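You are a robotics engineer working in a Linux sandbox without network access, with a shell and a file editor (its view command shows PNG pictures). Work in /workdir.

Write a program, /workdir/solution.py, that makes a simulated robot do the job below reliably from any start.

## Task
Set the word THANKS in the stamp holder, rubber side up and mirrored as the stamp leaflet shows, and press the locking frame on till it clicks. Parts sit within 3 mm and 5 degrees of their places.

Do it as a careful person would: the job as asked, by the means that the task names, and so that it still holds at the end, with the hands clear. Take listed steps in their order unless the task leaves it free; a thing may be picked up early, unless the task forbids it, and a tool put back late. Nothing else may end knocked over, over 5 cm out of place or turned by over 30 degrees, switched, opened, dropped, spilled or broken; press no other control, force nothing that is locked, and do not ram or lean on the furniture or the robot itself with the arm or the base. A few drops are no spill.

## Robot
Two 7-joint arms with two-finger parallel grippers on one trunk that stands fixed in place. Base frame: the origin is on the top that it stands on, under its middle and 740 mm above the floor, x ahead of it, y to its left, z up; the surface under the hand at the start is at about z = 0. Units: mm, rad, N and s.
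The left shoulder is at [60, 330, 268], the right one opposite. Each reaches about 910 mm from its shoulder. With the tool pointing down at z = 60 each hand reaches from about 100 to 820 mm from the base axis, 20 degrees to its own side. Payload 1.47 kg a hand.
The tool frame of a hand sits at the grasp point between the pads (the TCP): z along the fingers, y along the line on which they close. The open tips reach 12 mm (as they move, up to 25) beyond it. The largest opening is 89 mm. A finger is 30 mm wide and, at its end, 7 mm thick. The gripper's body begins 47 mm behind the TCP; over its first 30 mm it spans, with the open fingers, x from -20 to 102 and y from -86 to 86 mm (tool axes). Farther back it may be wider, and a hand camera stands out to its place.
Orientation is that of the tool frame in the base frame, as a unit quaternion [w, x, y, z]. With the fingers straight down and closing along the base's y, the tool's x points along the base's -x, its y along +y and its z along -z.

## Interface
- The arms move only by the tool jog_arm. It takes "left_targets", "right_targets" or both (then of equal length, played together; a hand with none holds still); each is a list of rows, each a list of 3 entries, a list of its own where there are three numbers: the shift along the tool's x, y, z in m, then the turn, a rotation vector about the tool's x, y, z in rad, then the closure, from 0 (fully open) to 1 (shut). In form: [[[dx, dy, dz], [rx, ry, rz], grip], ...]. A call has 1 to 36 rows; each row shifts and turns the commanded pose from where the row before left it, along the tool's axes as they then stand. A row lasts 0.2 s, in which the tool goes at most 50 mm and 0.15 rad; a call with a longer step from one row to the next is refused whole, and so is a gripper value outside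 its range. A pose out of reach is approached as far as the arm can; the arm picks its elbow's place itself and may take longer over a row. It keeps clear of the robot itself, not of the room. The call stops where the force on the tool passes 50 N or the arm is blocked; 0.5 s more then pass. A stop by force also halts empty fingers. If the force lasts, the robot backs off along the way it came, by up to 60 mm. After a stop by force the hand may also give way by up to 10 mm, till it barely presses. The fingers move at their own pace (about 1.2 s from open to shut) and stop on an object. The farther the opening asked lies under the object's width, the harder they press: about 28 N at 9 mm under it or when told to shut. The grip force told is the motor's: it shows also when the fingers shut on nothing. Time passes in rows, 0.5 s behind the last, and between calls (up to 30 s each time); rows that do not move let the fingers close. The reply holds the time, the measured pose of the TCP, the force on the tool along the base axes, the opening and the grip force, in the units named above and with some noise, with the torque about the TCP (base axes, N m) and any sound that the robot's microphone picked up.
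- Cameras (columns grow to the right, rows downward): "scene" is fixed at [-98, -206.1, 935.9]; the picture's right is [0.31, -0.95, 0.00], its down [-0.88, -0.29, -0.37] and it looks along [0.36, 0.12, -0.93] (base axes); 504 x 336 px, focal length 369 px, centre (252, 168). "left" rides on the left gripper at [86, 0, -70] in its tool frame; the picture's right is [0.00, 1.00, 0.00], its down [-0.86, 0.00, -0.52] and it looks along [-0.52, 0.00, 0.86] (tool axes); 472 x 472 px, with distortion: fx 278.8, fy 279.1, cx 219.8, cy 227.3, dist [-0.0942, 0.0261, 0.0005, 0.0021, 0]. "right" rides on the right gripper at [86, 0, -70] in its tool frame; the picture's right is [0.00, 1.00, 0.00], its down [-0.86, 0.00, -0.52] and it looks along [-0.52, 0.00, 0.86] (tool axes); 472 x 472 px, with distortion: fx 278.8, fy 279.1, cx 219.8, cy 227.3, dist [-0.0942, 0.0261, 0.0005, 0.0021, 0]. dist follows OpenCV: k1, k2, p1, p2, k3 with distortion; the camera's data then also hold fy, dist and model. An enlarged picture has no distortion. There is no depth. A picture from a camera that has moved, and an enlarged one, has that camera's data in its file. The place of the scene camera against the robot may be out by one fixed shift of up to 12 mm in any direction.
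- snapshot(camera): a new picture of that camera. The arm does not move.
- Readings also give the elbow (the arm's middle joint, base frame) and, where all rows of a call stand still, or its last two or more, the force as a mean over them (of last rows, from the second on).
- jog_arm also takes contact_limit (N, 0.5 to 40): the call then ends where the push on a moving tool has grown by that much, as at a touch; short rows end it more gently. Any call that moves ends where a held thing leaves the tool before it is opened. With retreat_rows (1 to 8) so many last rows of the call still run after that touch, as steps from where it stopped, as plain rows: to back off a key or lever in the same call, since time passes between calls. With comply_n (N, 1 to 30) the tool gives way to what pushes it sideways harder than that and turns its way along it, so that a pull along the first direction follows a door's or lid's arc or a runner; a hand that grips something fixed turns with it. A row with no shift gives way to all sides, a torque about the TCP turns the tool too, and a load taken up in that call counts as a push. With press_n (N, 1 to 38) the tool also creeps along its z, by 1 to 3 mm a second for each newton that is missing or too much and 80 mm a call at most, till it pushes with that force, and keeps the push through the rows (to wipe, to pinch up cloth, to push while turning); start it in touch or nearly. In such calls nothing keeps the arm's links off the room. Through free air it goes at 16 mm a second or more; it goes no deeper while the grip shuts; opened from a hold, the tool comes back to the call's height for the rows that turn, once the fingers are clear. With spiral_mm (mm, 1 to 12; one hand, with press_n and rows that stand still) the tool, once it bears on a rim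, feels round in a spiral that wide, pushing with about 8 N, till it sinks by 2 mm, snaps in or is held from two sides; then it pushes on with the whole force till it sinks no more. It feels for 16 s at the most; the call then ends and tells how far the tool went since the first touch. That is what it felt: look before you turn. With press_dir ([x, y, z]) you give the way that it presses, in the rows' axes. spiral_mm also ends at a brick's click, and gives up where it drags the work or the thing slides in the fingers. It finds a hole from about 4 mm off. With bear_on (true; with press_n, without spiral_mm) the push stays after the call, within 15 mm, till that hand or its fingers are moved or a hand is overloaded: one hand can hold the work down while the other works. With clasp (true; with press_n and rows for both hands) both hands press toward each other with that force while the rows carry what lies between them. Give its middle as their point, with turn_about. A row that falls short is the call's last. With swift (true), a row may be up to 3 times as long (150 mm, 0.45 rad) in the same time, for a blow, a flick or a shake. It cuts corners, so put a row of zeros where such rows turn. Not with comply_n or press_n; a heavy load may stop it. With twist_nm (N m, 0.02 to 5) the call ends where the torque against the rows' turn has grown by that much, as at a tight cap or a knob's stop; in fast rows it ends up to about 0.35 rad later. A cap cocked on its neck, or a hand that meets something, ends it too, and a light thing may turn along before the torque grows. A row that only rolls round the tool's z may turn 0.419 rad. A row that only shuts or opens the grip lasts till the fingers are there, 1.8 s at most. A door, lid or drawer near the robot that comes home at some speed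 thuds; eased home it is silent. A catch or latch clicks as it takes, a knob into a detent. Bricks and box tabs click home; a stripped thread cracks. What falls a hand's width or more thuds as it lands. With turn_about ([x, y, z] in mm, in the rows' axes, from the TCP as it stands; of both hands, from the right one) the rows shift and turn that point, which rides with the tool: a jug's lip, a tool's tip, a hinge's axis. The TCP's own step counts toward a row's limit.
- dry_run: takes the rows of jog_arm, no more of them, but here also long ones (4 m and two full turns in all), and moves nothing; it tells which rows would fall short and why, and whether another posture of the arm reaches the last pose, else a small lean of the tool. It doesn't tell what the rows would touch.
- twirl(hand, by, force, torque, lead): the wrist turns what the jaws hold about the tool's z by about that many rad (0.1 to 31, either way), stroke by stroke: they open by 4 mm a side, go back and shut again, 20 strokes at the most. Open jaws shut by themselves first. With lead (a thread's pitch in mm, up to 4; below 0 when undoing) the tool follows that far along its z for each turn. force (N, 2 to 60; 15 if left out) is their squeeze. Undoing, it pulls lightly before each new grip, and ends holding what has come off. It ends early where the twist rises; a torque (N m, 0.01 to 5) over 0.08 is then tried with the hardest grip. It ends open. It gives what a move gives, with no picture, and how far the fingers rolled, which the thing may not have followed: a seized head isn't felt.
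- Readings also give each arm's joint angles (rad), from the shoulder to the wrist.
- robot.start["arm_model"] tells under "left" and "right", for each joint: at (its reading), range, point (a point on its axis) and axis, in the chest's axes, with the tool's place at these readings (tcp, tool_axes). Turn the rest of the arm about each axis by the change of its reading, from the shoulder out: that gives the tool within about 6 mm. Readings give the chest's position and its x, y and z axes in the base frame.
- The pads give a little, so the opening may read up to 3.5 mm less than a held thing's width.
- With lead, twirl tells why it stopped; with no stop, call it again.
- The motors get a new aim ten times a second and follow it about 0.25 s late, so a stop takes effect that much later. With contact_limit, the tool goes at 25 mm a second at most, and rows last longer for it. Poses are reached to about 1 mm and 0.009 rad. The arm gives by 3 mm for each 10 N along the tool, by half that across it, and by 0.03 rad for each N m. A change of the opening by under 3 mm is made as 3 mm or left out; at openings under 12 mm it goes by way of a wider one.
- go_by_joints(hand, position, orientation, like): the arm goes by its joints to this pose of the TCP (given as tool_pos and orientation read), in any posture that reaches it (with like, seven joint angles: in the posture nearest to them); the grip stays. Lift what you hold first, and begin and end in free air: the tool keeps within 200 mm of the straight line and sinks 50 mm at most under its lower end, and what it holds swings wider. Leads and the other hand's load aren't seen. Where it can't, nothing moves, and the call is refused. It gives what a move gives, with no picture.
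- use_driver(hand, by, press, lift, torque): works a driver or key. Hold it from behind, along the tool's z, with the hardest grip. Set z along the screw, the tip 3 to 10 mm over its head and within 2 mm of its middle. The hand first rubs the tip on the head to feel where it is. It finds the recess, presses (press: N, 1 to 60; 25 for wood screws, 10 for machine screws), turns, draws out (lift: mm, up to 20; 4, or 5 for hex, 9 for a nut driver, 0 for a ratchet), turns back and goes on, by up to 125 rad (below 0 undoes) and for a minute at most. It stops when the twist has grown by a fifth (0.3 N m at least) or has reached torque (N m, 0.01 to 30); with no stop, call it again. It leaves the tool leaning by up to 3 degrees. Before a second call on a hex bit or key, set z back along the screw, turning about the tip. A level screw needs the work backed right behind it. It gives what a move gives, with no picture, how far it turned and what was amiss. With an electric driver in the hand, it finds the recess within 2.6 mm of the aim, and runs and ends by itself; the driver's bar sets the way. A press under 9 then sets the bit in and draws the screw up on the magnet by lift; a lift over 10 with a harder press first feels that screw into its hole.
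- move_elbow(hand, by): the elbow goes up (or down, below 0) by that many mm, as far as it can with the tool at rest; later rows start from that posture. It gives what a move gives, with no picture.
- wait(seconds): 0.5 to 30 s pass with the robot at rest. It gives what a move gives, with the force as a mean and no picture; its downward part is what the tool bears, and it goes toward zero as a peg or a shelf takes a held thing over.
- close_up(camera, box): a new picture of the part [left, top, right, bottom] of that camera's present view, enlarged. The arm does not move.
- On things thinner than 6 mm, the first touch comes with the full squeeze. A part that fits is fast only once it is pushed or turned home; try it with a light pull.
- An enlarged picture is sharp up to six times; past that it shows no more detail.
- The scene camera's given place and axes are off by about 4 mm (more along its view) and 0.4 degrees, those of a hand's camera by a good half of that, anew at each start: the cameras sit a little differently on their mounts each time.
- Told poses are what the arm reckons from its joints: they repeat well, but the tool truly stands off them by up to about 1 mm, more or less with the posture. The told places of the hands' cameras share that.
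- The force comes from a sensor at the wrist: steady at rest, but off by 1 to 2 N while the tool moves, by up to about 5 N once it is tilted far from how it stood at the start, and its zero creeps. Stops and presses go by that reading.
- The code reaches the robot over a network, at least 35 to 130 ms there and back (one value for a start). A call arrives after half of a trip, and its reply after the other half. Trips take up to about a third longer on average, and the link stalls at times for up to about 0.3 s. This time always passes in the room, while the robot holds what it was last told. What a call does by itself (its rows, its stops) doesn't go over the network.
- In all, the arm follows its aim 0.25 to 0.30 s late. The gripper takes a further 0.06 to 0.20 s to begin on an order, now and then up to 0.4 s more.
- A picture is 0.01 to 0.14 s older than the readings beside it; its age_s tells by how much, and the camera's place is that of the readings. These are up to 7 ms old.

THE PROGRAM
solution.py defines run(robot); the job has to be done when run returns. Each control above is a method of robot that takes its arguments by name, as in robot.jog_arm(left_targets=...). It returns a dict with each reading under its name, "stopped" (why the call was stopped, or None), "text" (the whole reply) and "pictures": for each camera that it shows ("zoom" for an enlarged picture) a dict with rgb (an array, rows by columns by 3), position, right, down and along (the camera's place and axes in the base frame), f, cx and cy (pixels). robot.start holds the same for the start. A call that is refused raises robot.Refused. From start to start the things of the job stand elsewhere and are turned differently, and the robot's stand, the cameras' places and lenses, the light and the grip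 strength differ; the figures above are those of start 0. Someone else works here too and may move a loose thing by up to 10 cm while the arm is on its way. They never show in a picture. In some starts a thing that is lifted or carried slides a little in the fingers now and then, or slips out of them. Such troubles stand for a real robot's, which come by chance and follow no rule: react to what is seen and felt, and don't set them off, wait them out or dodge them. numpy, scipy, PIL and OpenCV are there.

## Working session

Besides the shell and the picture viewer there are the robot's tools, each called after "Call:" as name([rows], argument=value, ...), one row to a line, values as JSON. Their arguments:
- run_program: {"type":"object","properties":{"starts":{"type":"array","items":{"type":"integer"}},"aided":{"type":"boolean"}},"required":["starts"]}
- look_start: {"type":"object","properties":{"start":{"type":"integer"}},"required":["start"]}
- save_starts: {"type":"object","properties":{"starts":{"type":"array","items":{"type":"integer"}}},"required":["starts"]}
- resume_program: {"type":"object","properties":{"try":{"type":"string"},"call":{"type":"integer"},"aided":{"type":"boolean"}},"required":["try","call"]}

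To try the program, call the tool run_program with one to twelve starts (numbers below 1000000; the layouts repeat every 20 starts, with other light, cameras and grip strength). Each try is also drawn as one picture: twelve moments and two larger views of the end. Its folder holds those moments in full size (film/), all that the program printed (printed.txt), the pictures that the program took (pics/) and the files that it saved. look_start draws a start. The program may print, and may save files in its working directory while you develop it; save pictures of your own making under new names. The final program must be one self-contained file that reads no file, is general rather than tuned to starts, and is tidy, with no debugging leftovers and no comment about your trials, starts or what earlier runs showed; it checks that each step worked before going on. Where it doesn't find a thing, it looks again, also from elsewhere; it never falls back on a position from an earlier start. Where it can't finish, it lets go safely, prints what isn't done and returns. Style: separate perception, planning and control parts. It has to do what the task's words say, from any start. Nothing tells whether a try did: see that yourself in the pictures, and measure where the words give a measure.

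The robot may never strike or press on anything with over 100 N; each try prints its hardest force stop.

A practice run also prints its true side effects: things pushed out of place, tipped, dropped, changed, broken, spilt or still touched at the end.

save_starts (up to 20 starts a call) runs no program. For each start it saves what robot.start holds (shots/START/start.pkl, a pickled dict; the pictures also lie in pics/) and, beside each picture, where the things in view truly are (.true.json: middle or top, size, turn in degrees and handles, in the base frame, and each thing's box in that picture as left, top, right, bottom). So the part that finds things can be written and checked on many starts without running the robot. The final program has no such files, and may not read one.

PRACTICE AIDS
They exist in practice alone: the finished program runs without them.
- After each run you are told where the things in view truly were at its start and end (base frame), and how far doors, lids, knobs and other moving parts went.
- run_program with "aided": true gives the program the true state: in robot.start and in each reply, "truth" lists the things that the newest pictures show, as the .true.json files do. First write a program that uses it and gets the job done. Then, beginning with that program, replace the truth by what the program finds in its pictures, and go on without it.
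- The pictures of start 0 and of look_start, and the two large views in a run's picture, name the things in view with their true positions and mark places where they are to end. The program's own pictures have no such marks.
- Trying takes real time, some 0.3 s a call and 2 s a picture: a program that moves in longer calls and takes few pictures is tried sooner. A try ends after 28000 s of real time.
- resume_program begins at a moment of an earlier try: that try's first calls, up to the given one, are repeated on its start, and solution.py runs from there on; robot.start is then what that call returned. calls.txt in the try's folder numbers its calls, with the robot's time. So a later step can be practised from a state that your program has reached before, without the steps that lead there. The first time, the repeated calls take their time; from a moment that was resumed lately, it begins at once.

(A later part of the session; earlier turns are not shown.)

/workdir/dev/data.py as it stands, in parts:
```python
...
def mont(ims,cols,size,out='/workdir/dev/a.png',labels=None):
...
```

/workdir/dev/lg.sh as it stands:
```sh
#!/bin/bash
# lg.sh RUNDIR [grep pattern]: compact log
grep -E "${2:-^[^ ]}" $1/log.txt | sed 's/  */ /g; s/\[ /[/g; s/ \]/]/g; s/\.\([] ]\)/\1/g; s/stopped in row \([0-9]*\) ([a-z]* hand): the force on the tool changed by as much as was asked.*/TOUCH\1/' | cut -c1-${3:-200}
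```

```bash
        if hand.holding is None:
            raise Mishap('the part slipped out of the fingers')
        tool, blockers = hand.arm.tool, self.scene.blockers([BOARD])
        if hand.holding is FRAME:
            shape, toward_camera = FRAME, np.sign(hand.part_in_tool[0, 0])
            views = [hand.camera.look(apply(hand.part, (toward_camera * x, 0, FRAME_HEIGHT)), 42) for x in (55, -20)]
        else:
            shape, blockers = LETTERED[hand.holding], blockers + finger_shade(tool, hand.arm.opening)
            views = [hand.camera.look(middle_of(hand.part), 30)]
        expected = hand.part if hand.part_in_camera is None else views[0].pose @ hand.part_in_camera
        fit = find_held(views, shape, tool, inverse(tool) @ expected, blockers)
        if shape is not FRAME and hand.holding not in SAME_UPSIDE_DOWN and hand.purpose != 'insert':
            turned = find_held(views, shape, tool, inverse(tool) @ expected @ HALF_TURN, blockers)
            fit = max(fit, turned, key=lambda option: option.support)
        for view in views: snap(view, [(shape, fit.pose)], blockers)  # DEV
        dump('held', [pack(v) for v in views], 'F' if hand.holding is FRAME else hand.holding, tool, inverse(tool) @ expected, vars(self.scene), fit.pose)  # DEV
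        note('held', apply(inverse(tool), fit.pose[:3, 3]) - apply(inverse(tool), expected[:3, 3]), turn_vector(inverse(tool) @ fit.pose @ inverse(expected) @ tool) / DEG, round(fit.support, 2), fit.count)  # DEV
        if fit.support < 0.55:
            hand.purpose = 'drop'
            raise Mishap('the held part does not lie in the fingers as it should')
        hand.part_in_tool, hand.part_in_camera = inverse(tool) @ fit.pose, inverse(views[0].pose) @ fit.pose
        return views

    def let_go(self, hand):
        hand.arm.set_opening(hand.arm.opening + 10)
        hand.holding = None
        hand.arm.rise(self.HOVER)
        hand.arm.rest()

    def set_down(self, hand):
        """Put the held part down on a free place: a peg as its grasp was meant for, the frame where it came from."""
        name, arm = hand.holding, hand.arm
        self.bring_in(hand)
        if name is FRAME:
            places = self.planner.frame_places(hand.taken_from)
        else:
            grasp = Grasp(hand.side, inverse(hand.part_in_tool), arm.opening, arm.opening + 10)
            kinds = (False, True) if hand.purpose == 'lay' else (True, False)
            places = itertools.chain.from_iterable(self.planner.places(name, grasp, upright) for upright in kinds)
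        for place in itertools.islice(places, 12):
            tool = hand.tool_for(place)
            if self.go(hand, shifted(tool, Z * 45), then=[tool]):
                break
            self.planner.rule_out(hand.side, tool)
        else:
            raise Mishap('no free place is in reach')
        note('set down', hand.purpose, place[:3, 3])  # DEV
        if hand.purpose != 'drop':
            self.check_hold(hand)
        tool = hand.tool_for(place)
        arm.travel(shifted(tool, Z * 40))
        if not arm.move(shifted(tool, Z * 6), 5, contact_limit=5):
            arm.move(shifted(tool, -Z * 12), 2, contact_limit=4)
        self.let_go(hand)
        if name is FRAME:
            self.scene.frame = place
        else:
            self.scene.loose[name] = place

    # ---- Fitting parts together

    def look_at_holder(self, hand):
        """Measure the held part and the holder in the same pictures."""
        views = self.check_hold(hand)
        if hand.holding is not FRAME:
            views.append(hand.camera.look(apply(self.scene.holder, (0, 0, HOLDER_HEIGHT)), 100))
        if not self.refit_holder(views, self.scene.holder, hand.shape.solids(hand.part, 0.7), NEAR_LEVEL):
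            raise Mishap('the holder is no longer where it was')

    def line_up(self, hand, goal, corners, tolerance):
        """Bring the held part to a pose as finely as the joints allow: they move in small jumps, so go on till it fits."""
        arm = hand.arm
        for tries in range(14):
            miss = apply(inverse(goal) @ hand.part, corners) - corners
            lateral = np.abs(miss[:, :2]).max()
            if lateral < tolerance * (1 + 0.1 * tries) and np.abs(miss[:, 2]).max() < 0.9:
                break
            target = blend(arm.tool, hand.tool_for(goal), 0.65 if lateral < 1 else 1.0)
            start = lifted_to(shifted(arm.tool, Z * 1.5), target[2, 3])
            if stopped := arm.follow([start, *line(start, lifted_to(target, start[2, 3])), target]):
                raise Mishap(f'the part was stopped while it was lined up: {stopped}')
            arm.rest()
        note('lined up', tries, miss.mean(0), lateral)  # DEV

    def sink_in(self, hand, seat_now, depth, corners, tolerance):
        """Lower the held part into a seat that it has to enter a depth above; False if it keeps landing on the rim."""
        arm = hand.arm

        def over_rim(height):
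            return shifted(seat_now(), Z * (depth + height))

        def height():
            return apply(inverse(seat_now()), hand.part[:3, 3])[2]

        if arm.move(hand.tool_for(over_rim(4)), 5, contact_limit=4):
            arm.rise(6)
        for dither in self.DITHER:
            self.look_at_holder(hand)
            self.line_up(hand, over_rim(2) @ pose(at=(*dither, 0)), corners, tolerance)
            arm.move(shifted(arm.tool, -Z * (height() + 2)), 2, contact_limit=3.5)
            note('PLUNGE', dither, apply(inverse(seat_now()), hand.part[:3, 3]))  # DEV
            if 3 < height() < depth - 3:
                arm.move(shifted(arm.tool, -Z * (height() + 2)), 2, contact_limit=8)
                note('PUSH', apply(inverse(seat_now()), hand.part[:3, 3]))  # DEV
            if height() < 5:
                return True
            arm.rise(depth + 4 - height())
        return False

    # ---- The steps

    def peg_grasps(self, letter):
        """Kinds of grasp for a loose peg, from those that finish it to those that only get it further."""
        peg = self.scene.loose[letter]
        yield 'insert', self.planner.grasps_for_pocket(letter, peg)
        yield 'stand', self.planner.grasps_for_moving(letter, peg, upright=True)
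        yield 'lay', self.planner.grasps_for_moving(letter, peg, upright=False)

    def take_peg(self, letter):
        """Pick a letter's peg up after a close look."""
        scene = self.scene
        if letter not in scene.loose:
            raise Mishap(f'the {letter} was not found')
        for _ in range(4):
            peg = scene.loose[letter]
            purpose, grasp = next(((purpose, grasp) for purpose, grasps in self.peg_grasps(letter)
                                   if (grasp := self.hover(grasps, peg))), (None, None))
            if grasp is None:
                dump('nograsp', vars(scene), letter, self.planner.ruled_out)  # DEV
                self.planner.ruled_out.clear()
                raise Mishap(f'no grasp was found for the {letter}')
            view = self.hands[grasp.hand].camera.look(middle_of(peg), 40)
            dump('peg', pack(view), letter, middle_of(peg), vars(scene))  # DEV
            fit = find_peg(view, letter, middle_of(peg), scene)
            if fit is None:
                raise Mishap(f'the {letter} is no longer where it was')
            seen = fit.pose
            if letter in SAME_UPSIDE_DOWN or not stands(seen):
                seen = min((seen, seen @ HALF_TURN), key=lambda at: gap(at, peg)[1])
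            scene.loose[letter] = seen
            note('hover', letter, purpose, grasp.hand, 'tip', apply(grasp.tool, (0, 0, 25)), 'tool z', (seen @ grasp.tool)[:3, 2], seen[:3, 3], gap(seen, peg), round(fit.support, 2)); snap(view, [(PEG, seen)])  # DEV
            if np.less(gap(seen, peg), (6, 12 * DEG)).all() and np.isfinite(self.planner.hand_cost(
                    grasp.hand, seen @ grasp.tool, grasp.opening, self.planner.relief([letter]))):
                return self.take(letter, grasp, seen, purpose)
        raise Mishap(f'the {letter} could not be pinned down')

    def insert_peg(self, hand):
        """Lower the held peg into its pocket, let go of it and see that it sits."""
        letter, scene = hand.holding, self.scene

        def seat_now():
            return self.planner.seated_pose(letter, inverse(hand.part_in_tool))

        if not self.go(hand, hand.tool_for(shifted(seat_now(), Z * 44)), then=[hand.tool_for(seat_now())]):
            hand.purpose = 'stand'
            return
        self.look_at_holder(hand)
        room = self.planner.room_in_row(letter, inverse(hand.part_in_tool))
        note('room', room, self.planner.foot_seen(inverse(hand.part_in_tool)))  # DEV
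        if room < 0.8:
            hand.purpose = 'stand'
            return
        hand.arm.travel(hand.tool_for(shifted(seat_now(), Z * 40)))
        if not self.sink_in(hand, seat_now, POCKET_DEPTH, PEG_CORNERS[:8:2], 0.17):
            hand.purpose = 'stand'
            return
        self.let_go(hand)
        scene.seated.add(letter)
        self.check_seats([letter])

    def check_seats(self, letters):
        """See from where the hand is that pegs sit in their pockets."""
        scene, camera = self.scene, self.worker.camera
        views = [camera.look(apply(scene.holder, (0, 0, HOLDER_HEIGHT)), 100)]
        views += [camera.look(middle_of(scene.holder @ seat(letter)), 35) for letter in letters]
        if not self.refit_holder(views, scene.holder, freedom=NEAR_LEVEL):
            self.word_checked = False
        astray = {letter for letter, view in zip(letters, views[1:]) if not is_seated(view, letter, scene)}
        if astray:
            dump('seat', pack(views[0]), pack(views[1]), vars(scene), letters[0])  # DEV
            scene.seated -= astray
            raise Mishap(f'not properly in the holder: {", ".join(sorted(astray))}')

    def check_word(self):
        """Look along the whole row before the frame goes on."""
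        hand, scene = self.worker, self.scene
        self.bring_in(hand)
        hand.arm.set_opening(WIDEST)
        top = apply(scene.holder, (0, 0, HOLDER_HEIGHT))
        if not self.go(hand, hand.camera.tool_facing(top, scene.holder[:3, :3] @ tool_axes(np.pi), 200)):
            raise Mishap('there is no way to look at the word')
        hand.arm.rest()
        self.check_seats(WORD)
        self.word_checked = True

    def take_frame(self):
        scene, hand = self.scene, self.worker
        for _ in range(3):
            frame = scene.frame
            grasp = None if frame is None else self.hover(self.planner.grasps_for_frame(frame), frame)
            if grasp is None:
                self.planner.ruled_out.clear()
                raise Mishap('no grasp was found for the frame')
            if not self.refit_frame([hand.camera.look(frame[:3, 3], 110)], frame, 0.75):
                raise Mishap('the frame is no longer where it was')
            if np.less(gap(scene.frame, frame), (5, 5 * DEG)).all():
                return self.take(FRAME, grasp, scene.frame, 'insert')
        raise Mishap('the frame could not be pinned down')

    def lay_frame_on(self, hand):
        """Lower the held frame around the pegs and let go of it."""
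        scene, depth = self.scene, PEG_BODY_TOP - POCKET_DEPTH + 1.5

        def seat_now():
            at = scene.holder @ FRAME_SEAT
            return at if hand.part_in_tool[0, 0] < 0 else at @ HALF_TURN

        hand.purpose = 'lay'
        if not self.go(hand, hand.tool_for(shifted(seat_now(), Z * (depth + 20))), then=[hand.tool_for(seat_now())]):
            return
        self.check_hold(hand)
        hand.arm.travel(hand.tool_for(shifted(seat_now(), Z * (depth + 18))))
        if self.sink_in(hand, seat_now, depth, FRAME_CORNERS, 0.3):
            scene.frame = hand.part
            self.let_go(hand)

    def press_frame(self):
        """Press on both long sides of the frame with the fingertips till it clicks."""
        scene, hand = self.scene, self.worker
        arm, clicks = hand.arm, self.link.clicks

        def pressing():
            return scene.holder @ FRAME_SEAT @ pose(tool_axes(np.pi), (0, 0, FRAME_HEIGHT + finger_reach(PRESS_OPENING)))

        def look():
            arm.rest()
            views = [hand.camera.look(apply(scene.holder, (x, 0, HOLDER_HEIGHT)), 55) for x in (-45, 45)]
            dump('frameon', [pack(view) for view in views], vars(scene))  # DEV
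            if not (self.refit_holder(views, scene.holder, freedom=NEAR_LEVEL)
                    and self.refit_frame(views, scene.holder @ FRAME_SEAT, 0.65) and scene.frame_height() < 6):
                raise Mishap('the frame does not lie around the pegs')
            note('frame height', scene.frame_height())  # DEV

        arm.set_opening(WIDEST)
        above = shifted(pressing(), Z * 70)
        if gap(arm.tool, above)[0] < 70 and gap(arm.tool, above)[1] < 30 * DEG:
            arm.travel(above)
        elif not self.go(hand, above, then=[pressing()]):
            raise Mishap('the frame is out of reach')
        look()
        arm.set_opening(PRESS_OPENING)
        arm.travel(shifted(pressing(), Z * 28))
        arm.move(shifted(pressing(), -Z * 3), 3, contact_limit=4)
        note('TOUCH frame', apply(inverse(pressing()), arm.tool[:3, 3]))  # DEV
        if gap(arm.tool, pressing())[0] > 7:
            raise Mishap('the fingers did not come down on the frame')
        for force in (24, 28, 33, 38):
            arm.jog(arm.rows([arm.tool] * 8), press_n=force)
            note('PRESS', force, apply(inverse(pressing()), arm.tool[:3, 3]), self.link.clicks)  # DEV
            if self.link.clicks > clicks:
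                self.locked = True
                break
        arm.rise(70)
        arm.set_opening(WIDEST)
        look()
        if not self.locked:
            raise Mishap('the frame did not click')

    # ---- The whole

    def advance(self):
        """Take the next step toward the finished stamp."""
        scene = self.scene
        hand = next((hand for hand in self.hands.values() if hand.holding is not None), None)
        letter = next((letter for letter in WORD if letter not in scene.seated), None)
        if hand and hand.purpose != 'insert':
            self.set_down(hand)
        elif hand:
            (self.lay_frame_on if hand.holding is FRAME else self.insert_peg)(hand)
        elif letter:
            self.take_peg(letter)
        elif not self.word_checked:
            self.check_word()
        elif scene.frame_height() > 6:
            self.take_frame()
        else:
            self.press_frame()

    def lift_hands(self):
        for hand in self.hands.values():
            hand.feel()
            if hand.arm.tool[2, 3] < CARRY_HEIGHTS[0]:
                hand.arm.rise(CARRY_HEIGHTS[0] - hand.arm.tool[2, 3])

    def take_stock(self):
        """Get clear of the things, and see where they are now."""
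        self.lift_hands()
        if self.worker.holding is FRAME:
            self.set_down(self.worker)
        self.survey()

    def work(self):
        self.back_off()
        steps, unsure = collections.Counter(), True
        while not self.locked and steps[len(self.scene.seated)] < self.STEPS_PER_PART:
            steps[len(self.scene.seated)] += 1
            try:
                if unsure:
                    self.take_stock()
                    unsure = False
                self.advance()
            except Mishap as mishap:
                note('MISHAP', mishap)  # DEV
                print(str(mishap)[:150])  # DEV
                steps[len(self.scene.seated)] += 2
                unsure = True

    def clear_away(self):
        """Put down what is still held, and take the hands away from the stamp."""
        self.lift_hands()
        for hand in self.hands.values():
            if hand.holding is not None:
                hand.purpose = 'drop'
                self.set_down(hand)
            self.park(hand)

    def report(self):
        if unset := [letter for letter in WORD if letter not in self.scene.seated]:
            print(f'Not done: these letters are not set: {", ".join(unset)}.')
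        print('The word is set and the frame has clicked on.' if self.locked else 'Not done: the frame has not clicked on.')


def run(robot):
    job = Job(robot)
    for part in (job.work, job.clear_away):
        try:
            part()
        except Mishap as mishap:
            print(f'Stopped: {mishap}.')
    job.report()
E
python3 - <<'E'
def sub(p,a,b):
    s=open(p).read(); assert s.count(a)==1,(p,a); open(p,'w').write(s.replace(a,b))
sub('/workdir/dev/src/p3_find.py','''    best = max(fits, key=rating)
    return best if best.support > 0.5 else None
''','''    return max(fits, key=rating)
''')
sub('/workdir/dev/src/p5_plan.py','''    def swing_is_free(''','''    def frame_places(self, former):
        """Level places on the mat where the frame can lie free, the nearest to its former pose first."""
        scene = self.scene
        relief, skin = self.relief([FRAME]), Box((-92, -45, MAT_TOP + 8), (92, 45, MAT_TOP + 8.1)).skin(6)
        yaw = heading(scene.holder[:3, 0]) + np.pi * (former[:3, 0] @ scene.holder[:3, 0] < 0)
        spots = [former[:3, 3]] + [apply(scene.board, (x, y, 0)) for x in range(-105, 106, 15) for y in range(-85, 86, 10)]
        for spot in sorted(spots, key=lambda spot: np.linalg.norm(spot - former[:3, 3])):
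            if relief.clear(apply(level_pose(*spot[:2], 0, yaw), skin), 0):
                yield level_pose(*spot[:2], MAT_TOP, yaw)

    def swing_is_free(''')
sub('/workdir/dev/src/p9_dev.py','_dumps < 120','_dumps < 200')
E
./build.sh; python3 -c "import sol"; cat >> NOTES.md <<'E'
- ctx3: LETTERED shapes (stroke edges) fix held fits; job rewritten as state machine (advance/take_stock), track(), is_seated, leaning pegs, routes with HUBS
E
```

```text
(no output)
```

Call:
run_program(starts=[0,7,9,11,14,3,19,13], aided=true)

```text
start 0: the program ran to its end; ended at 531 s after 887 calls; force stops 0; side effects: ws peg h is still touched; picture: runs/021_start0/film.png
truly, at the start (base frame, mm): pink letter peg middle [160.0, -160.0, 28.0], turned -108.0 degrees; yellow letter peg middle [291.0, -236.0, 18.0], turned 148.0 degrees; green letter peg middle [196.0, -110.0, 28.0], turned 7.0 degrees; blue letter peg middle [115.0, 30.0, 28.0], turned -9.0 degrees; orange letter peg middle [152.0, 72.0, 28.0], turned -5.0 degrees; purple letter peg middle [145.0, 128.0, 28.0], turned -120.0 degrees; locking frame middle [295.0, 0.0, 18.0], turned -88.0 degrees; stamp leaflet middle [479.0, 55.0, 133.0], turned -88.0 degrees; stamp holder middle [209.0, 0.0, 21.0], turned -90.0 degrees; stamp project board middle [227.0, 0.0, 14.0], turned -90.0 degrees; red twine spool middle [577.0, -530.0, 40.0], turned 90.0 degrees
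truly, at the end (base frame, mm): pink letter peg middle [209.0, -58.0, 38.0], turned -90.0 degrees; yellow letter peg middle [246.0, -140.0, 188.0], turned -178.0 degrees; green letter peg middle [196.0, -110.0, 28.0], turned 7.0 degrees; blue letter peg middle [115.0, 30.0, 28.0], turned -9.0 degrees; orange letter peg middle [152.0, 72.0, 28.0], turned -5.0 degrees; purple letter peg middle [145.0, 128.0, 28.0], turned -120.0 degrees; locking frame middle [295.0, 0.0, 18.0], turned -88.0 degrees; stamp holder middle [209.0, 0.0, 21.0], turned -90.0 degrees; stamp project board middle [227.0, 0.0, 14.0], turned -90.0 degrees; stamp leaflet middle [479.0, 55.0, 133.0], turned -88.0 degrees
no free place is in reach
no free place is in reach
no free place is in reach
no free place is in reach
no free place is in reach
no free place is in reach
no free place is in reach
no free place is in reach
no free place is in reach
Stopped: no free place is in reach.
Not done: these letters are not set: H, A, N, K, S.
Not done: the frame has not clicked on.

start 7: the program ran to its end; ended at 204 s after 195 calls; force stops 0; side effects: ws peg a is still touched; picture: runs/021_start7/film.png
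truly, at the start (base frame, mm): pink letter peg middle [270.0, 173.0, 28.0], turned -62.0 degrees; yellow letter peg middle [333.0, -173.0, 28.0], turned 109.0 degrees; green letter peg middle [70.0, 63.0, 11.0], turned -105.0 degrees; blue letter peg middle [129.0, 152.0, 28.0], turned 24.0 degrees; orange letter peg middle [65.0, -51.0, 11.0], turned 132.0 degrees; purple letter peg middle [142.0, -110.0, 28.0], turned -14.0 degrees; locking frame middle [305.0, -29.0, 18.0], turned -108.0 degrees; stamp leaflet middle [489.0, -46.0, 133.0], turned -87.0 degrees; stamp holder middle [209.0, 0.0, 21.0], turned -90.0 degrees; stamp project board middle [227.0, 0.0, 14.0], turned -90.0 degrees; purple scrapbook album middle [517.0, 575.0, 48.0], turned -95.0 degrees; grey scrapbook album middle [517.0, 575.0, 16.0], turned -87.0 degrees
truly, at the end (base frame, mm): pink letter peg middle [209.0, -58.0, 38.0], turned -90.0 degrees; green letter peg middle [70.0, 64.0, 100.0], turned -106.0 degrees; blue letter peg middle [129.0, 152.0, 28.0], turned 24.0 degrees; orange letter peg middle [65.0, -51.0, 11.0], turned 132.0 degrees; purple letter peg middle [142.0, -110.0, 28.0], turned -14.0 degrees; locking frame middle [305.0, -29.0, 18.0], turned -108.0 degrees; stamp holder middle [209.0, 1.0, 21.0], turned -90.0 degrees; stamp project board middle [227.0, 0.0, 14.0], turned -90.0 degrees; stamp leaflet middle [489.0, -46.0, 133.0], turned -87.0 degrees
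no free place is in reach
the board, the leaflet or the holder was not found
the board, the leaflet or the holder was not found
the board, the leaflet or the holder was not found
the board, the leaflet or the holder was not found
the board, the leaflet or the holder was not found
the board, the leaflet or the holder was not found
the board, the leaflet or the holder was not found
the board, the leaflet or the holder was not found
the board, the leaflet or the holder was not found
Stopped: no free place is in reach.
Not done: these letters are not set: A, N, K, S.
Not done: the frame has not clicked on.

start 9: the program ran to its end; ended at 1151 s after 1019 calls; force stops 3, the hardest at 65 N; side effects: none; picture: runs/021_start9/film.png
truly, at the start (base frame, mm): pink letter peg middle [139.0, -46.0, 28.0], turned 12.0 degrees; yellow letter peg middle [297.0, -122.0, 28.0], turned -125.0 degrees; green letter peg middle [142.0, 157.0, 28.0], turned -11.0 degrees; blue letter peg middle [58.0, -98.0, 10.0], turned 30.0 degrees; orange letter peg middle [205.0, 143.0, 28.0], turned 149.0 degrees; purple letter peg middle [126.0, 10.0, 28.0], turned -152.0 degrees; locking frame middle [295.0, 0.0, 18.0], turned -88.0 degrees; stamp leaflet middle [482.0, -91.0, 133.0], turned -92.0 degrees; stamp holder middle [209.0, 0.0, 21.0], turned -90.0 degrees; stamp project board middle [227.0, 0.0, 14.0], turned -90.0 degrees
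truly, at the end (base frame, mm): pink letter peg middle [209.0, -56.0, 38.0], turned -90.0 degrees; yellow letter peg middle [209.0, -33.0, 38.0], turned -90.0 degrees; green letter peg middle [209.0, -10.0, 38.0], turned -90.0 degrees; blue letter peg middle [209.0, 13.0, 38.0], turned -90.0 degrees; orange letter peg middle [209.0, 37.0, 38.0], turned -90.0 degrees; purple letter peg middle [209.0, 59.0, 38.0], turned -90.0 degrees; locking frame middle [209.0, 2.0, 30.0], turned -90.0 degrees; stamp holder middle [209.0, 2.0, 21.0], turned -90.0 degrees; stamp project board middle [227.0, 0.0, 14.0], turned -90.0 degrees; stamp leaflet middle [482.0, -91.0, 133.0], turned -92.0 degrees; red twine spool middle [577.0, -530.0, 40.0], turned 90.0 degrees
the fingers shut to 0.0 mm
the part slipped out of the fingers
the left arm was stopped on its way: stopped (left hand): the held thing left the tool; the commanded pose is now the measured one
the N is no longer where it was
the right arm was stopped on its way: stopped (right hand): the force on the tool passed its limit at 50 N (the readings are from after the stop) (han
the right arm was stopped on its way: stopped in row 3 (left hand): the force on the tool passed its limit at 57 N (the readings are from after the st
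the holder is no longer where it was
the holder is no longer where it was
the holder is no longer where it was
the holder is no longer where it was
the holder is no longer where it was
The word is set and the frame has clicked on.

start 11: the program ran to its end; ended at 469 s after 486 calls; force stops 0; side effects: none; picture: runs/021_start11/film.png
truly, at the start (base frame, mm): pink letter peg middle [206.0, 192.0, 28.0], turned 14.0 degrees; yellow letter peg middle [288.0, -112.0, 28.0], turned -58.0 degrees; green letter peg middle [73.0, 144.0, 11.0], turned -37.0 degrees; blue letter peg middle [263.0, 174.0, 28.0], turned 105.0 degrees; orange letter peg middle [60.0, 102.0, 11.0], turned 117.0 degrees; locking frame middle [295.0, 50.0, 18.0], turned -88.0 degrees; stamp leaflet middle [475.0, 34.0, 133.0], turned -87.0 degrees; stamp holder middle [209.0, 50.0, 21.0], turned -90.0 degrees; stamp project board middle [227.0, 50.0, 14.0], turned -90.0 degrees; purple scrapbook album middle [517.0, 625.0, 48.0], turned -95.0 degrees; grey scrapbook album middle [517.0, 625.0, 16.0], turned -87.0 degrees
truly, at the end (base frame, mm): pink letter peg middle [206.0, 192.0, 28.0], turned 14.0 degrees; yellow letter peg middle [288.0, -112.0, 28.0], turned -58.0 degrees; green letter peg middle [73.0, 144.0, 11.0], turned -37.0 degrees; blue letter peg middle [263.0, 174.0, 28.0], turned 105.0 degrees; orange letter peg middle [60.0, 102.0, 11.0], turned 117.0 degrees; locking frame middle [295.0, 50.0, 18.0], turned -88.0 degrees; red twine spool middle [577.0, -480.0, 40.0], turned 90.0 degrees; purple scrapbook album middle [517.0, 625.0, 48.0], turned -95.0 degrees
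the T could not be pinned down
the T is no longer where it was
the T is no longer where it was
the T is no longer where it was
the T is no longer where it was
the T is no longer where it was
the T is no longer where it was
the T is no longer where it was
the T is no longer where it was
the T is no longer where it was
Not done: these letters are not set: T, H, A, N, K, S.
Not done: the frame has not clicked on.

start 14: the program ran to its end; ended at 550 s after 815 calls; force stops 0; side effects: none; picture: runs/021_start14/film.png
truly, at the start (base frame, mm): pink letter peg middle [88.0, 233.0, 10.0], turned -166.0 degrees; yellow letter peg middle [308.0, -75.0, 28.0], turned -50.0 degrees; green letter peg middle [153.0, -124.0, 28.0], turned 33.0 degrees; blue letter peg middle [196.0, 202.0, 28.0], turned -100.0 degrees; orange letter peg middle [153.0, -27.0, 28.0], turned -117.0 degrees; purple letter peg middle [78.0, -50.0, 11.0], turned -67.0 degrees; locking frame middle [295.0, 50.0, 18.0], turned -88.0 degrees; stamp leaflet middle [474.0, 60.0, 133.0], turned -88.0 degrees; stamp holder middle [209.0, 50.0, 21.0], turned -90.0 degrees; stamp project board middle [227.0, 50.0, 14.0], turned -90.0 degrees
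truly, at the end (base frame, mm): pink letter peg middle [263.0, 193.0, 20.0], turned 140.0 degrees; yellow letter peg middle [308.0, -75.0, 28.0], turned -50.0 degrees; green letter peg middle [153.0, -124.0, 28.0], turned 33.0 degrees; blue letter peg middle [196.0, 202.0, 28.0], turned -100.0 degrees; orange letter peg middle [153.0, -27.0, 28.0], turned -117.0 degrees; purple letter peg middle [78.0, -50.0, 11.0], turned -67.0 degrees; locking frame middle [295.0, 50.0, 18.0], turned -88.0 degrees; red twine spool middle [577.0, -480.0, 40.0], turned 90.0 degrees; stamp leaflet middle [474.0, 60.0, 133.0], turned -88.0 degrees; stamp holder middle [209.0, 50.0, 21.0], turned -90.0 degrees; stamp project board middle [227.0, 50.0, 14.0], turned -90.0 degrees
the right arm was stopped on its way: stopped in row 3 (right hand): the arm was blocked (hand on the other arm); the commanded pose is now the measur
no grasp was found for the T
no grasp was found for the T
no grasp was found for the T
no grasp was found for the T
no grasp was found for the T
no grasp was found for the T
no grasp was found for the T
no grasp was found for the T
no grasp was found for the T
Not done: these letters are not set: T, H, A, N, K, S.
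Not done: the frame has not clicked on.

start 3: the program ran to its end; ended at 441 s after 662 calls; force stops 0; side effects: none; picture: runs/021_start3/film.png
truly, at the start (base frame, mm): pink letter peg middle [177.0, 207.0, 10.0], turned -80.0 degrees; yellow letter peg middle [414.0, -144.0, 28.0], turned 13.0 degrees; green letter peg middle [304.0, -137.0, 28.0], turned -114.0 degrees; blue letter peg middle [349.0, 121.0, 28.0], turned 144.0 degrees; orange letter peg middle [252.0, -87.0, 28.0], turned -74.0 degrees; purple letter peg middle [223.0, -40.0, 28.0], turned 132.0 degrees; locking frame middle [395.0, 0.0, 18.0], turned -88.0 degrees; stamp leaflet middle [567.0, 1.0, 133.0], turned -90.0 degrees; stamp holder middle [309.0, 0.0, 21.0], turned -90.0 degrees; stamp project board middle [327.0, 0.0, 14.0], turned -90.0 degrees
truly, at the end (base frame, mm): pink letter peg middle [196.0, 239.0, 11.0], turned -157.0 degrees; yellow letter peg middle [414.0, -144.0, 28.0], turned 13.0 degrees; green letter peg middle [304.0, -137.0, 28.0], turned -114.0 degrees; blue letter peg middle [349.0, 121.0, 28.0], turned 144.0 degrees; orange letter peg middle [252.0, -87.0, 28.0], turned -74.0 degrees; purple letter peg middle [223.0, -40.0, 28.0], turned 132.0 degrees; locking frame middle [395.0, 0.0, 18.0], turned -88.0 degrees; stamp holder middle [309.0, 0.0, 21.0], turned -90.0 degrees; stamp project board middle [327.0, 0.0, 14.0], turned -90.0 degrees; stamp leaflet middle [567.0, 1.0, 133.0], turned -90.0 degrees; red twine spool middle [677.0, -530.0, 40.0], turned 90.0 degrees
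the part slipped out of the fingers
no grasp was found for the T
no grasp was found for the T
no grasp was found for the T
no grasp was found for the T
no grasp was found for the T
no grasp was found for the T
no grasp was found for the T
no grasp was found for the T
no grasp was found for the T
Not done: these letters are not set: T, H, A, N, K, S.
Not done: the frame has not clicked on.

start 19: the program ran to its end; ended at 814 s after 834 calls; force stops 1, the hardest at 50 N; side effects: none; picture: runs/021_start19/film.png
truly, at the start (base frame, mm): pink letter peg middle [262.0, 147.0, 28.0], turned 83.0 degrees; yellow letter peg middle [416.0, -192.0, 28.0], turned -97.0 degrees; green letter peg middle [322.0, -139.0, 28.0], turned -87.0 degrees; blue letter peg middle [299.0, 131.0, 28.0], turned -3.0 degrees; orange letter peg middle [232.0, 75.0, 28.0], turned -164.0 degrees; purple letter peg middle [256.0, -164.0, 28.0], turned -161.0 degrees; locking frame middle [395.0, 0.0, 18.0], turned -88.0 degrees; stamp holder middle [309.0, 0.0, 21.0], turned -90.0 degrees; stamp project board middle [327.0, 0.0, 14.0], turned -90.0 degrees; stamp leaflet middle [584.0, 31.0, 133.0], turned -85.0 degrees
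truly, at the end (base frame, mm): pink letter peg middle [396.0, -53.0, 45.0], turned -89.0 degrees; yellow letter peg middle [396.0, -30.0, 45.0], turned -89.0 degrees; green letter peg middle [395.0, -7.0, 45.0], turned -90.0 degrees; blue letter peg middle [395.0, 17.0, 45.0], turned 91.0 degrees; orange letter peg middle [395.0, 40.0, 45.0], turned -89.0 degrees; purple letter peg middle [395.0, 63.0, 45.0], turned -89.0 degrees; locking frame middle [356.0, -1.0, 18.0], turned -90.0 degrees; stamp holder middle [388.0, 5.0, 30.0], turned -89.0 degrees; stamp project board middle [327.0, 0.0, 14.0], turned -90.0 degrees; red twine spool middle [677.0, -530.0, 40.0], turned 90.0 degrees; stamp leaflet middle [584.0, 31.0, 133.0], turned -85.0 degrees
the right arm was stopped on its way: stopped in row 1 (right hand): the held thing left the tool; the commanded pose is now the measured one
the holder is no longer where it was
the right arm was stopped on its way: stopped (right hand): the held thing left the tool; the commanded pose is now the measured one
the held part does not lie in the fingers as it should
the board, the leaflet or the holder was not found
the board, the leaflet or the holder was not found
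the board, the leaflet or the holder was not found
the board, the leaflet or the holder was not found
the right arm was stopped on its way: stopped (right hand): the force on the tool passed its limit at 50 N (the readings are from after the stop); the
the board, the leaflet or the holder was not found
the board, the leaflet or the holder was not found
Not done: the frame has not clicked on.

start 13: the program ran to its end; ended at 838 s after 718 calls; force stops 0; side effects: none; picture: runs/021_start13/film.png
truly, at the start (base frame, mm): pink letter peg middle [248.0, 244.0, 28.0], turned 177.0 degrees; yellow letter peg middle [437.0, -126.0, 28.0], turned 102.0 degrees; green letter peg middle [165.0, -38.0, 10.0], turned 57.0 degrees; blue letter peg middle [250.0, 70.0, 28.0], turned 84.0 degrees; orange letter peg middle [252.0, -31.0, 28.0], turned 164.0 degrees; purple letter peg middle [184.0, 168.0, 10.0], turned -56.0 degrees; locking frame middle [395.0, 50.0, 18.0], turned -88.0 degrees; stamp leaflet middle [585.0, 72.0, 133.0], turned -96.0 degrees; stamp holder middle [309.0, 50.0, 21.0], turned -90.0 degrees; stamp project board middle [327.0, 50.0, 14.0], turned -90.0 degrees
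truly, at the end (base frame, mm): pink letter peg middle [310.0, -6.0, 38.0], turned -90.0 degrees; yellow letter peg middle [310.0, 17.0, 38.0], turned 90.0 degrees; green letter peg middle [310.0, 40.0, 38.0], turned -90.0 degrees; blue letter peg middle [310.0, 64.0, 38.0], turned 90.0 degrees; orange letter peg middle [310.0, 87.0, 38.0], turned -90.0 degrees; purple letter peg middle [310.0, 110.0, 38.0], turned 90.0 degrees; locking frame middle [310.0, 52.0, 30.0], turned -90.0 degrees; stamp holder middle [310.0, 52.0, 21.0], turned -90.0 degrees; stamp project board middle [327.0, 50.0, 14.0], turned -90.0 degrees; stamp leaflet middle [585.0, 72.0, 133.0], turned -96.0 degrees; red twine spool middle [677.0, -480.0, 40.0], turned 90.0 degrees
the fingers shut to 0.0 mm
the holder is no longer where it was
The word is set and the frame has clicked on.
```

```bash
cd /workdir/runs; for s in 0 7; do echo "== $s"; ../dev/lg.sh 021_start$s '^(hover|MISHAP|no route|set down|held|  dry|  declined|room|survey|holder|bar)' 190 | awk '/hover [HA]/{f=1} f' | head -22; done; echo == 11;  ../dev/lg.sh 021_start11 '^(hover|MISHAP|no route|set down|held|  dry|  declined|room|survey|leaning|mount)' 220 | head -14
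```

```text
== 0
hover H stand right tip [-0 21.16 14.15] tool z [-0.14 -0.22 -0.97] [291.36 -234.64 -0] [0.21 0] 0.79
held [0.36 -0.82 0.17] [-0.2 -0.11 0.12] 0.87 261
 declined go_by_joints was refused: it found no way there; nothing moved
 declined go_by_joints was refused: it found no way there; nothing moved
 declined go_by_joints was refused: it found no way there; nothing moved
 declined go_by_joints was refused: it found no way there; nothing moved
no route right [225.15 150.29 92.83] [0.47 -0.64 0.01 2.43 -0.12 1.58 -0.51]
 declined go_by_joints was refused: it found no way there; nothing moved
 declined go_by_joints was refused: it found no way there; nothing moved
 declined go_by_joints was refused: it found no way there; nothing moved
 declined go_by_joints was refused: it found no way there; nothing moved
no route right [223.77 145.51 92.83] [0.47 -0.64 0.01 2.43 -0.12 1.58 -0.51]
 declined go_by_joints was refused: it found no way there; nothing moved
 declined go_by_joints was refused: it found no way there; nothing moved
 declined go_by_joints was refused: it found no way there; nothing moved
 declined go_by_joints was refused: it found no way there; nothing moved
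no route right [224.11 140.56 92.83] [0.46 -0.61 0.02 2.18 -0.12 1.8 -0.54]
 declined go_by_joints was refused: it found no way there; nothing moved
 declined go_by_joints was refused: it found no way there; nothing moved
 declined go_by_joints was refused: it found no way there; nothing moved
 declined go_by_joints was refused: it found no way there; nothing moved
no route right [226.13 136.01 92.83] [0.76 -0.74 0.02 2.51 0.01 1.37 -0.01]
== 7
hover H insert right tip [4.5 0 24.8] tool z [0 -0 -1] [333.62 -172.49 10] [0.71 0] 0.86
held [-0.53 0.92 0.19] [-0.36 -0.05 0.42] 0.88 154
held [0.03 0.11 -0.01] [-0.12 -0.02 -0.02] 0.96 160
holder False [209.82 0.76 9.9] [0.05 0.17 -90.32] 0.96 418
room 2.46 1.00
held [0.09 -0.04 -0.08] [0.05 -0 0.1] 0.93 157
holder False [209.91 0.69 9.77] [-0 0.12 -90.31] 1.00 372
holder False [209.81 0.68 9.73] [-0.01 0.11 -90.32] 1.00 473
hover A lay right tip [-0 3.32 17.31] tool z [-0.44 0.12 -0.89] [87.12 58.65 13.49] [1.83 0] 0.91
held [-0.37 0.07 0.44] [-0.13 -0.04 0.21] 0.95 108
no route right [278.84 128.67 92.57] [1.26 -0 0.06 2.52 0.72 0.75 -2.12]
no route right [293.16 111.33 92.57] [1.26 -0 0.06 2.52 0.72 0.75 -2.12]
no route right [295.69 114.3 92.57] [1.26 -0 0.06 2.52 0.72 0.75 -2.12]
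no route right [230.84 152.67 92.57] [1.26 -0 0.06 2.52 0.72 0.75 -2.12]
no route right [297.09 121.86 92.57] [1.26 -0 0.06 2.52 0.72 0.75 -2.12]
no route right [289.76 109.4 92.57] [1.26 -0 0.06 2.52 0.72 0.75 -2.12]
no route right [285.06 57.96 92.57] [1.26 -0 0.06 2.52 0.72 0.75 -2.12]
no route right [228.22 138.46 92.57] [1.26 -0 0.06 2.52 0.72 0.75 -2.12]
no route right [282.24 130.6 92.57] [1.26 -0 0.06 2.52 0.72 0.75 -2.12]
no route right [234.24 154.6 92.57] [1.26 -0 0.06 2.52 0.72 0.75 -2.12]
no route right [313.76 157.4 92.57] [1.26 -0 0.06 2.52 0.72 0.75 -2.12]
no route right [247.78 149.54 92.57] [1.26 -0 0.06 2.52 0.72 0.75 -2.12]
== 11
mount [-1.17 0.72 -2.67] [-0.16 0.04 0.06] [208.42 51.14 10.28]
survey {'T': array([206., 193., 28]), 'H': array([287., -111., 28]), 'A': array([73., 146., 11]), 'N': array([263., 175., 28]), 'K': array([60., 103., 11]), 'S': array([77., -4., 10])} [208.87 50.9 10] 0
hover T insert right tip [1.5 0 16.8] tool z [-0.97 -0.19 0.14] [192.08 191.33 23.49] [19.53 2.16] 0.41
hover T stand right tip [-0 5.04 15.83] tool z [0.67 -0.74 -0] [213.67 194.58 20] [22.11 3] 0.39
hover T lay right tip [-1 0 31.3] tool z [-0.97 -0.23 -0] [205.05 193.12 10] [13.28 1.57] 0.86
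hover T insert right tip [1.5 0 16.8] tool z [-0.97 -0.18 0.14] [191.79 191.03 23.49] [19.04 2.15] 0.37
MISHAP the T could not be pinned down
survey {'T': array([206., 193., 28]), 'H': array([287., -111., 28]), 'A': array([73., 146., 11]), 'N': array([263., 175., 28]), 'K': array([60., 103., 11]), 'S': array([77., -4., 10])} [209.02 51.08 10] 0
hover T insert right tip [1.5 0 16.8] tool z [-0.97 -0.18 0.14] [191.81 191.29 23.49] [19.9 2.16] 0.38
hover T stand right tip [-0 5.04 15.83] tool z [0.66 -0.75 -0] [212.93 194.66 20] [21.67 2.99] 0.37
 dry right hand would fall short: row 1, 2 (row 1: the arm would meet the other arm; short by 20.0 mm and 0.0 rad; another posture of the arm reaches the last pose)
hover T lay right tip [-1 -0 31.3] tool z [-0.97 -0.24 -0] [205.25 192.84 10] [12.74 1.57] 0.92
MISHAP the T is no longer where it was
survey {'T': array([206., 193., 28]), 'H': array([287., -111., 28]), 'A': array([73., 146., 11]), 'N': array([263., 175., 28]), 'K': array([60., 103., 11]), 'S': array([76., -4., 10])} [208.82 51.17 10] 0
```

```bash
cd /workdir/runs; grep -m2 -o 'snap [0-9]*' <(grep -A1 '^hover T' 021_start11/log.txt); python3 - <<'E'
import sys; sys.path.insert(0,'/workdir/dev')
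from data import *
import re,subprocess
l=open('021_start11/log.txt').read()
n=re.findall(r'hover T.*\n  snap (\d+)',l)[:3]
ims=[cv2.imread('021_start11/snap%03d.jpg'%int(k))[:,:,::-1] for k in n]
ims+=[cv2.imread(sorted(glob.glob('021_start%d/film/*'%s))[-1])[:,:,::-1] for s in (0,7,11)]
mont(ims,3,470)
E
ls 021_start0/film; grep -n 'dry\|declined' 021_start*/log.txt | sed 's/.*txt:[0-9]*://; s/[0-9.]\+/N/g' | sort | uniq -c | sort -rn | cut -c1-260 | head
```

```text
snap 4
snap 5
00_0s.png
01_26s.png
02_52s.png
03_81s.png
04_111s.png
05_142s.png
06_175s.png
07_220s.png
08_273s.png
09_355s.png
10_437s.png
11_531s.png
   1765   declined go_by_joints was refused: it found no way there; nothing moved
      6   dry right hand would fall short: row N (row N: the arm would meet the other arm; short by N mm and N rad; no clear posture reaches the last pose from here; it does with the tool turned by [N, N, N] rad about the base axes)
      5   dry right hand would fall short: row N, N (row N: the arm would meet the other arm; short by N mm and N rad; no clear posture reaches the last pose from here)
      5   dry right hand would fall short: row N (row N: the arm would meet the other arm; short by N mm and N rad; no clear posture reaches the last pose from here; it does with the tool turned by [N, N, -N] rad about the base axes)
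      4   dry right hand would fall short: row N (row N: the arm would meet the other arm; short by N mm and N rad; no clear posture reaches the last pose from here; it does with the tool turned by [N, -N, N] rad about the base axes)
      3   dry right hand would fall short: row N, N (row N: the arm would meet the other arm; short by N mm and N rad; another posture of the arm reaches the last pose)
      2   dry right hand would fall short: row N (row N: the arm would meet the other arm; short by N mm and N rad; no clear posture reaches the last pose from here; it does with the tool turned by [-N, -N, -N] rad about the base axes)
      1   dry right hand would fall short: row N, N (row N: the arm would meet the robot's body; short by N mm and N rad; no clear posture reaches the last pose from here; it does with the tool turned by [-N, N, -N] rad about the base axes)
      1   dry right hand would fall short: row N, N (row N: the arm would meet the other arm; short by N mm and N rad; no clear posture reaches the last pose from here; it does with the tool turned by [N, N, N] rad about the base axes)
      1   dry right hand would fall short: row N (row N: the arm would meet the other arm; short by N mm and N rad; no clear posture reaches the last pose from here; it does with the tool turned by [N, -N, -N] rad about the base axes)
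```

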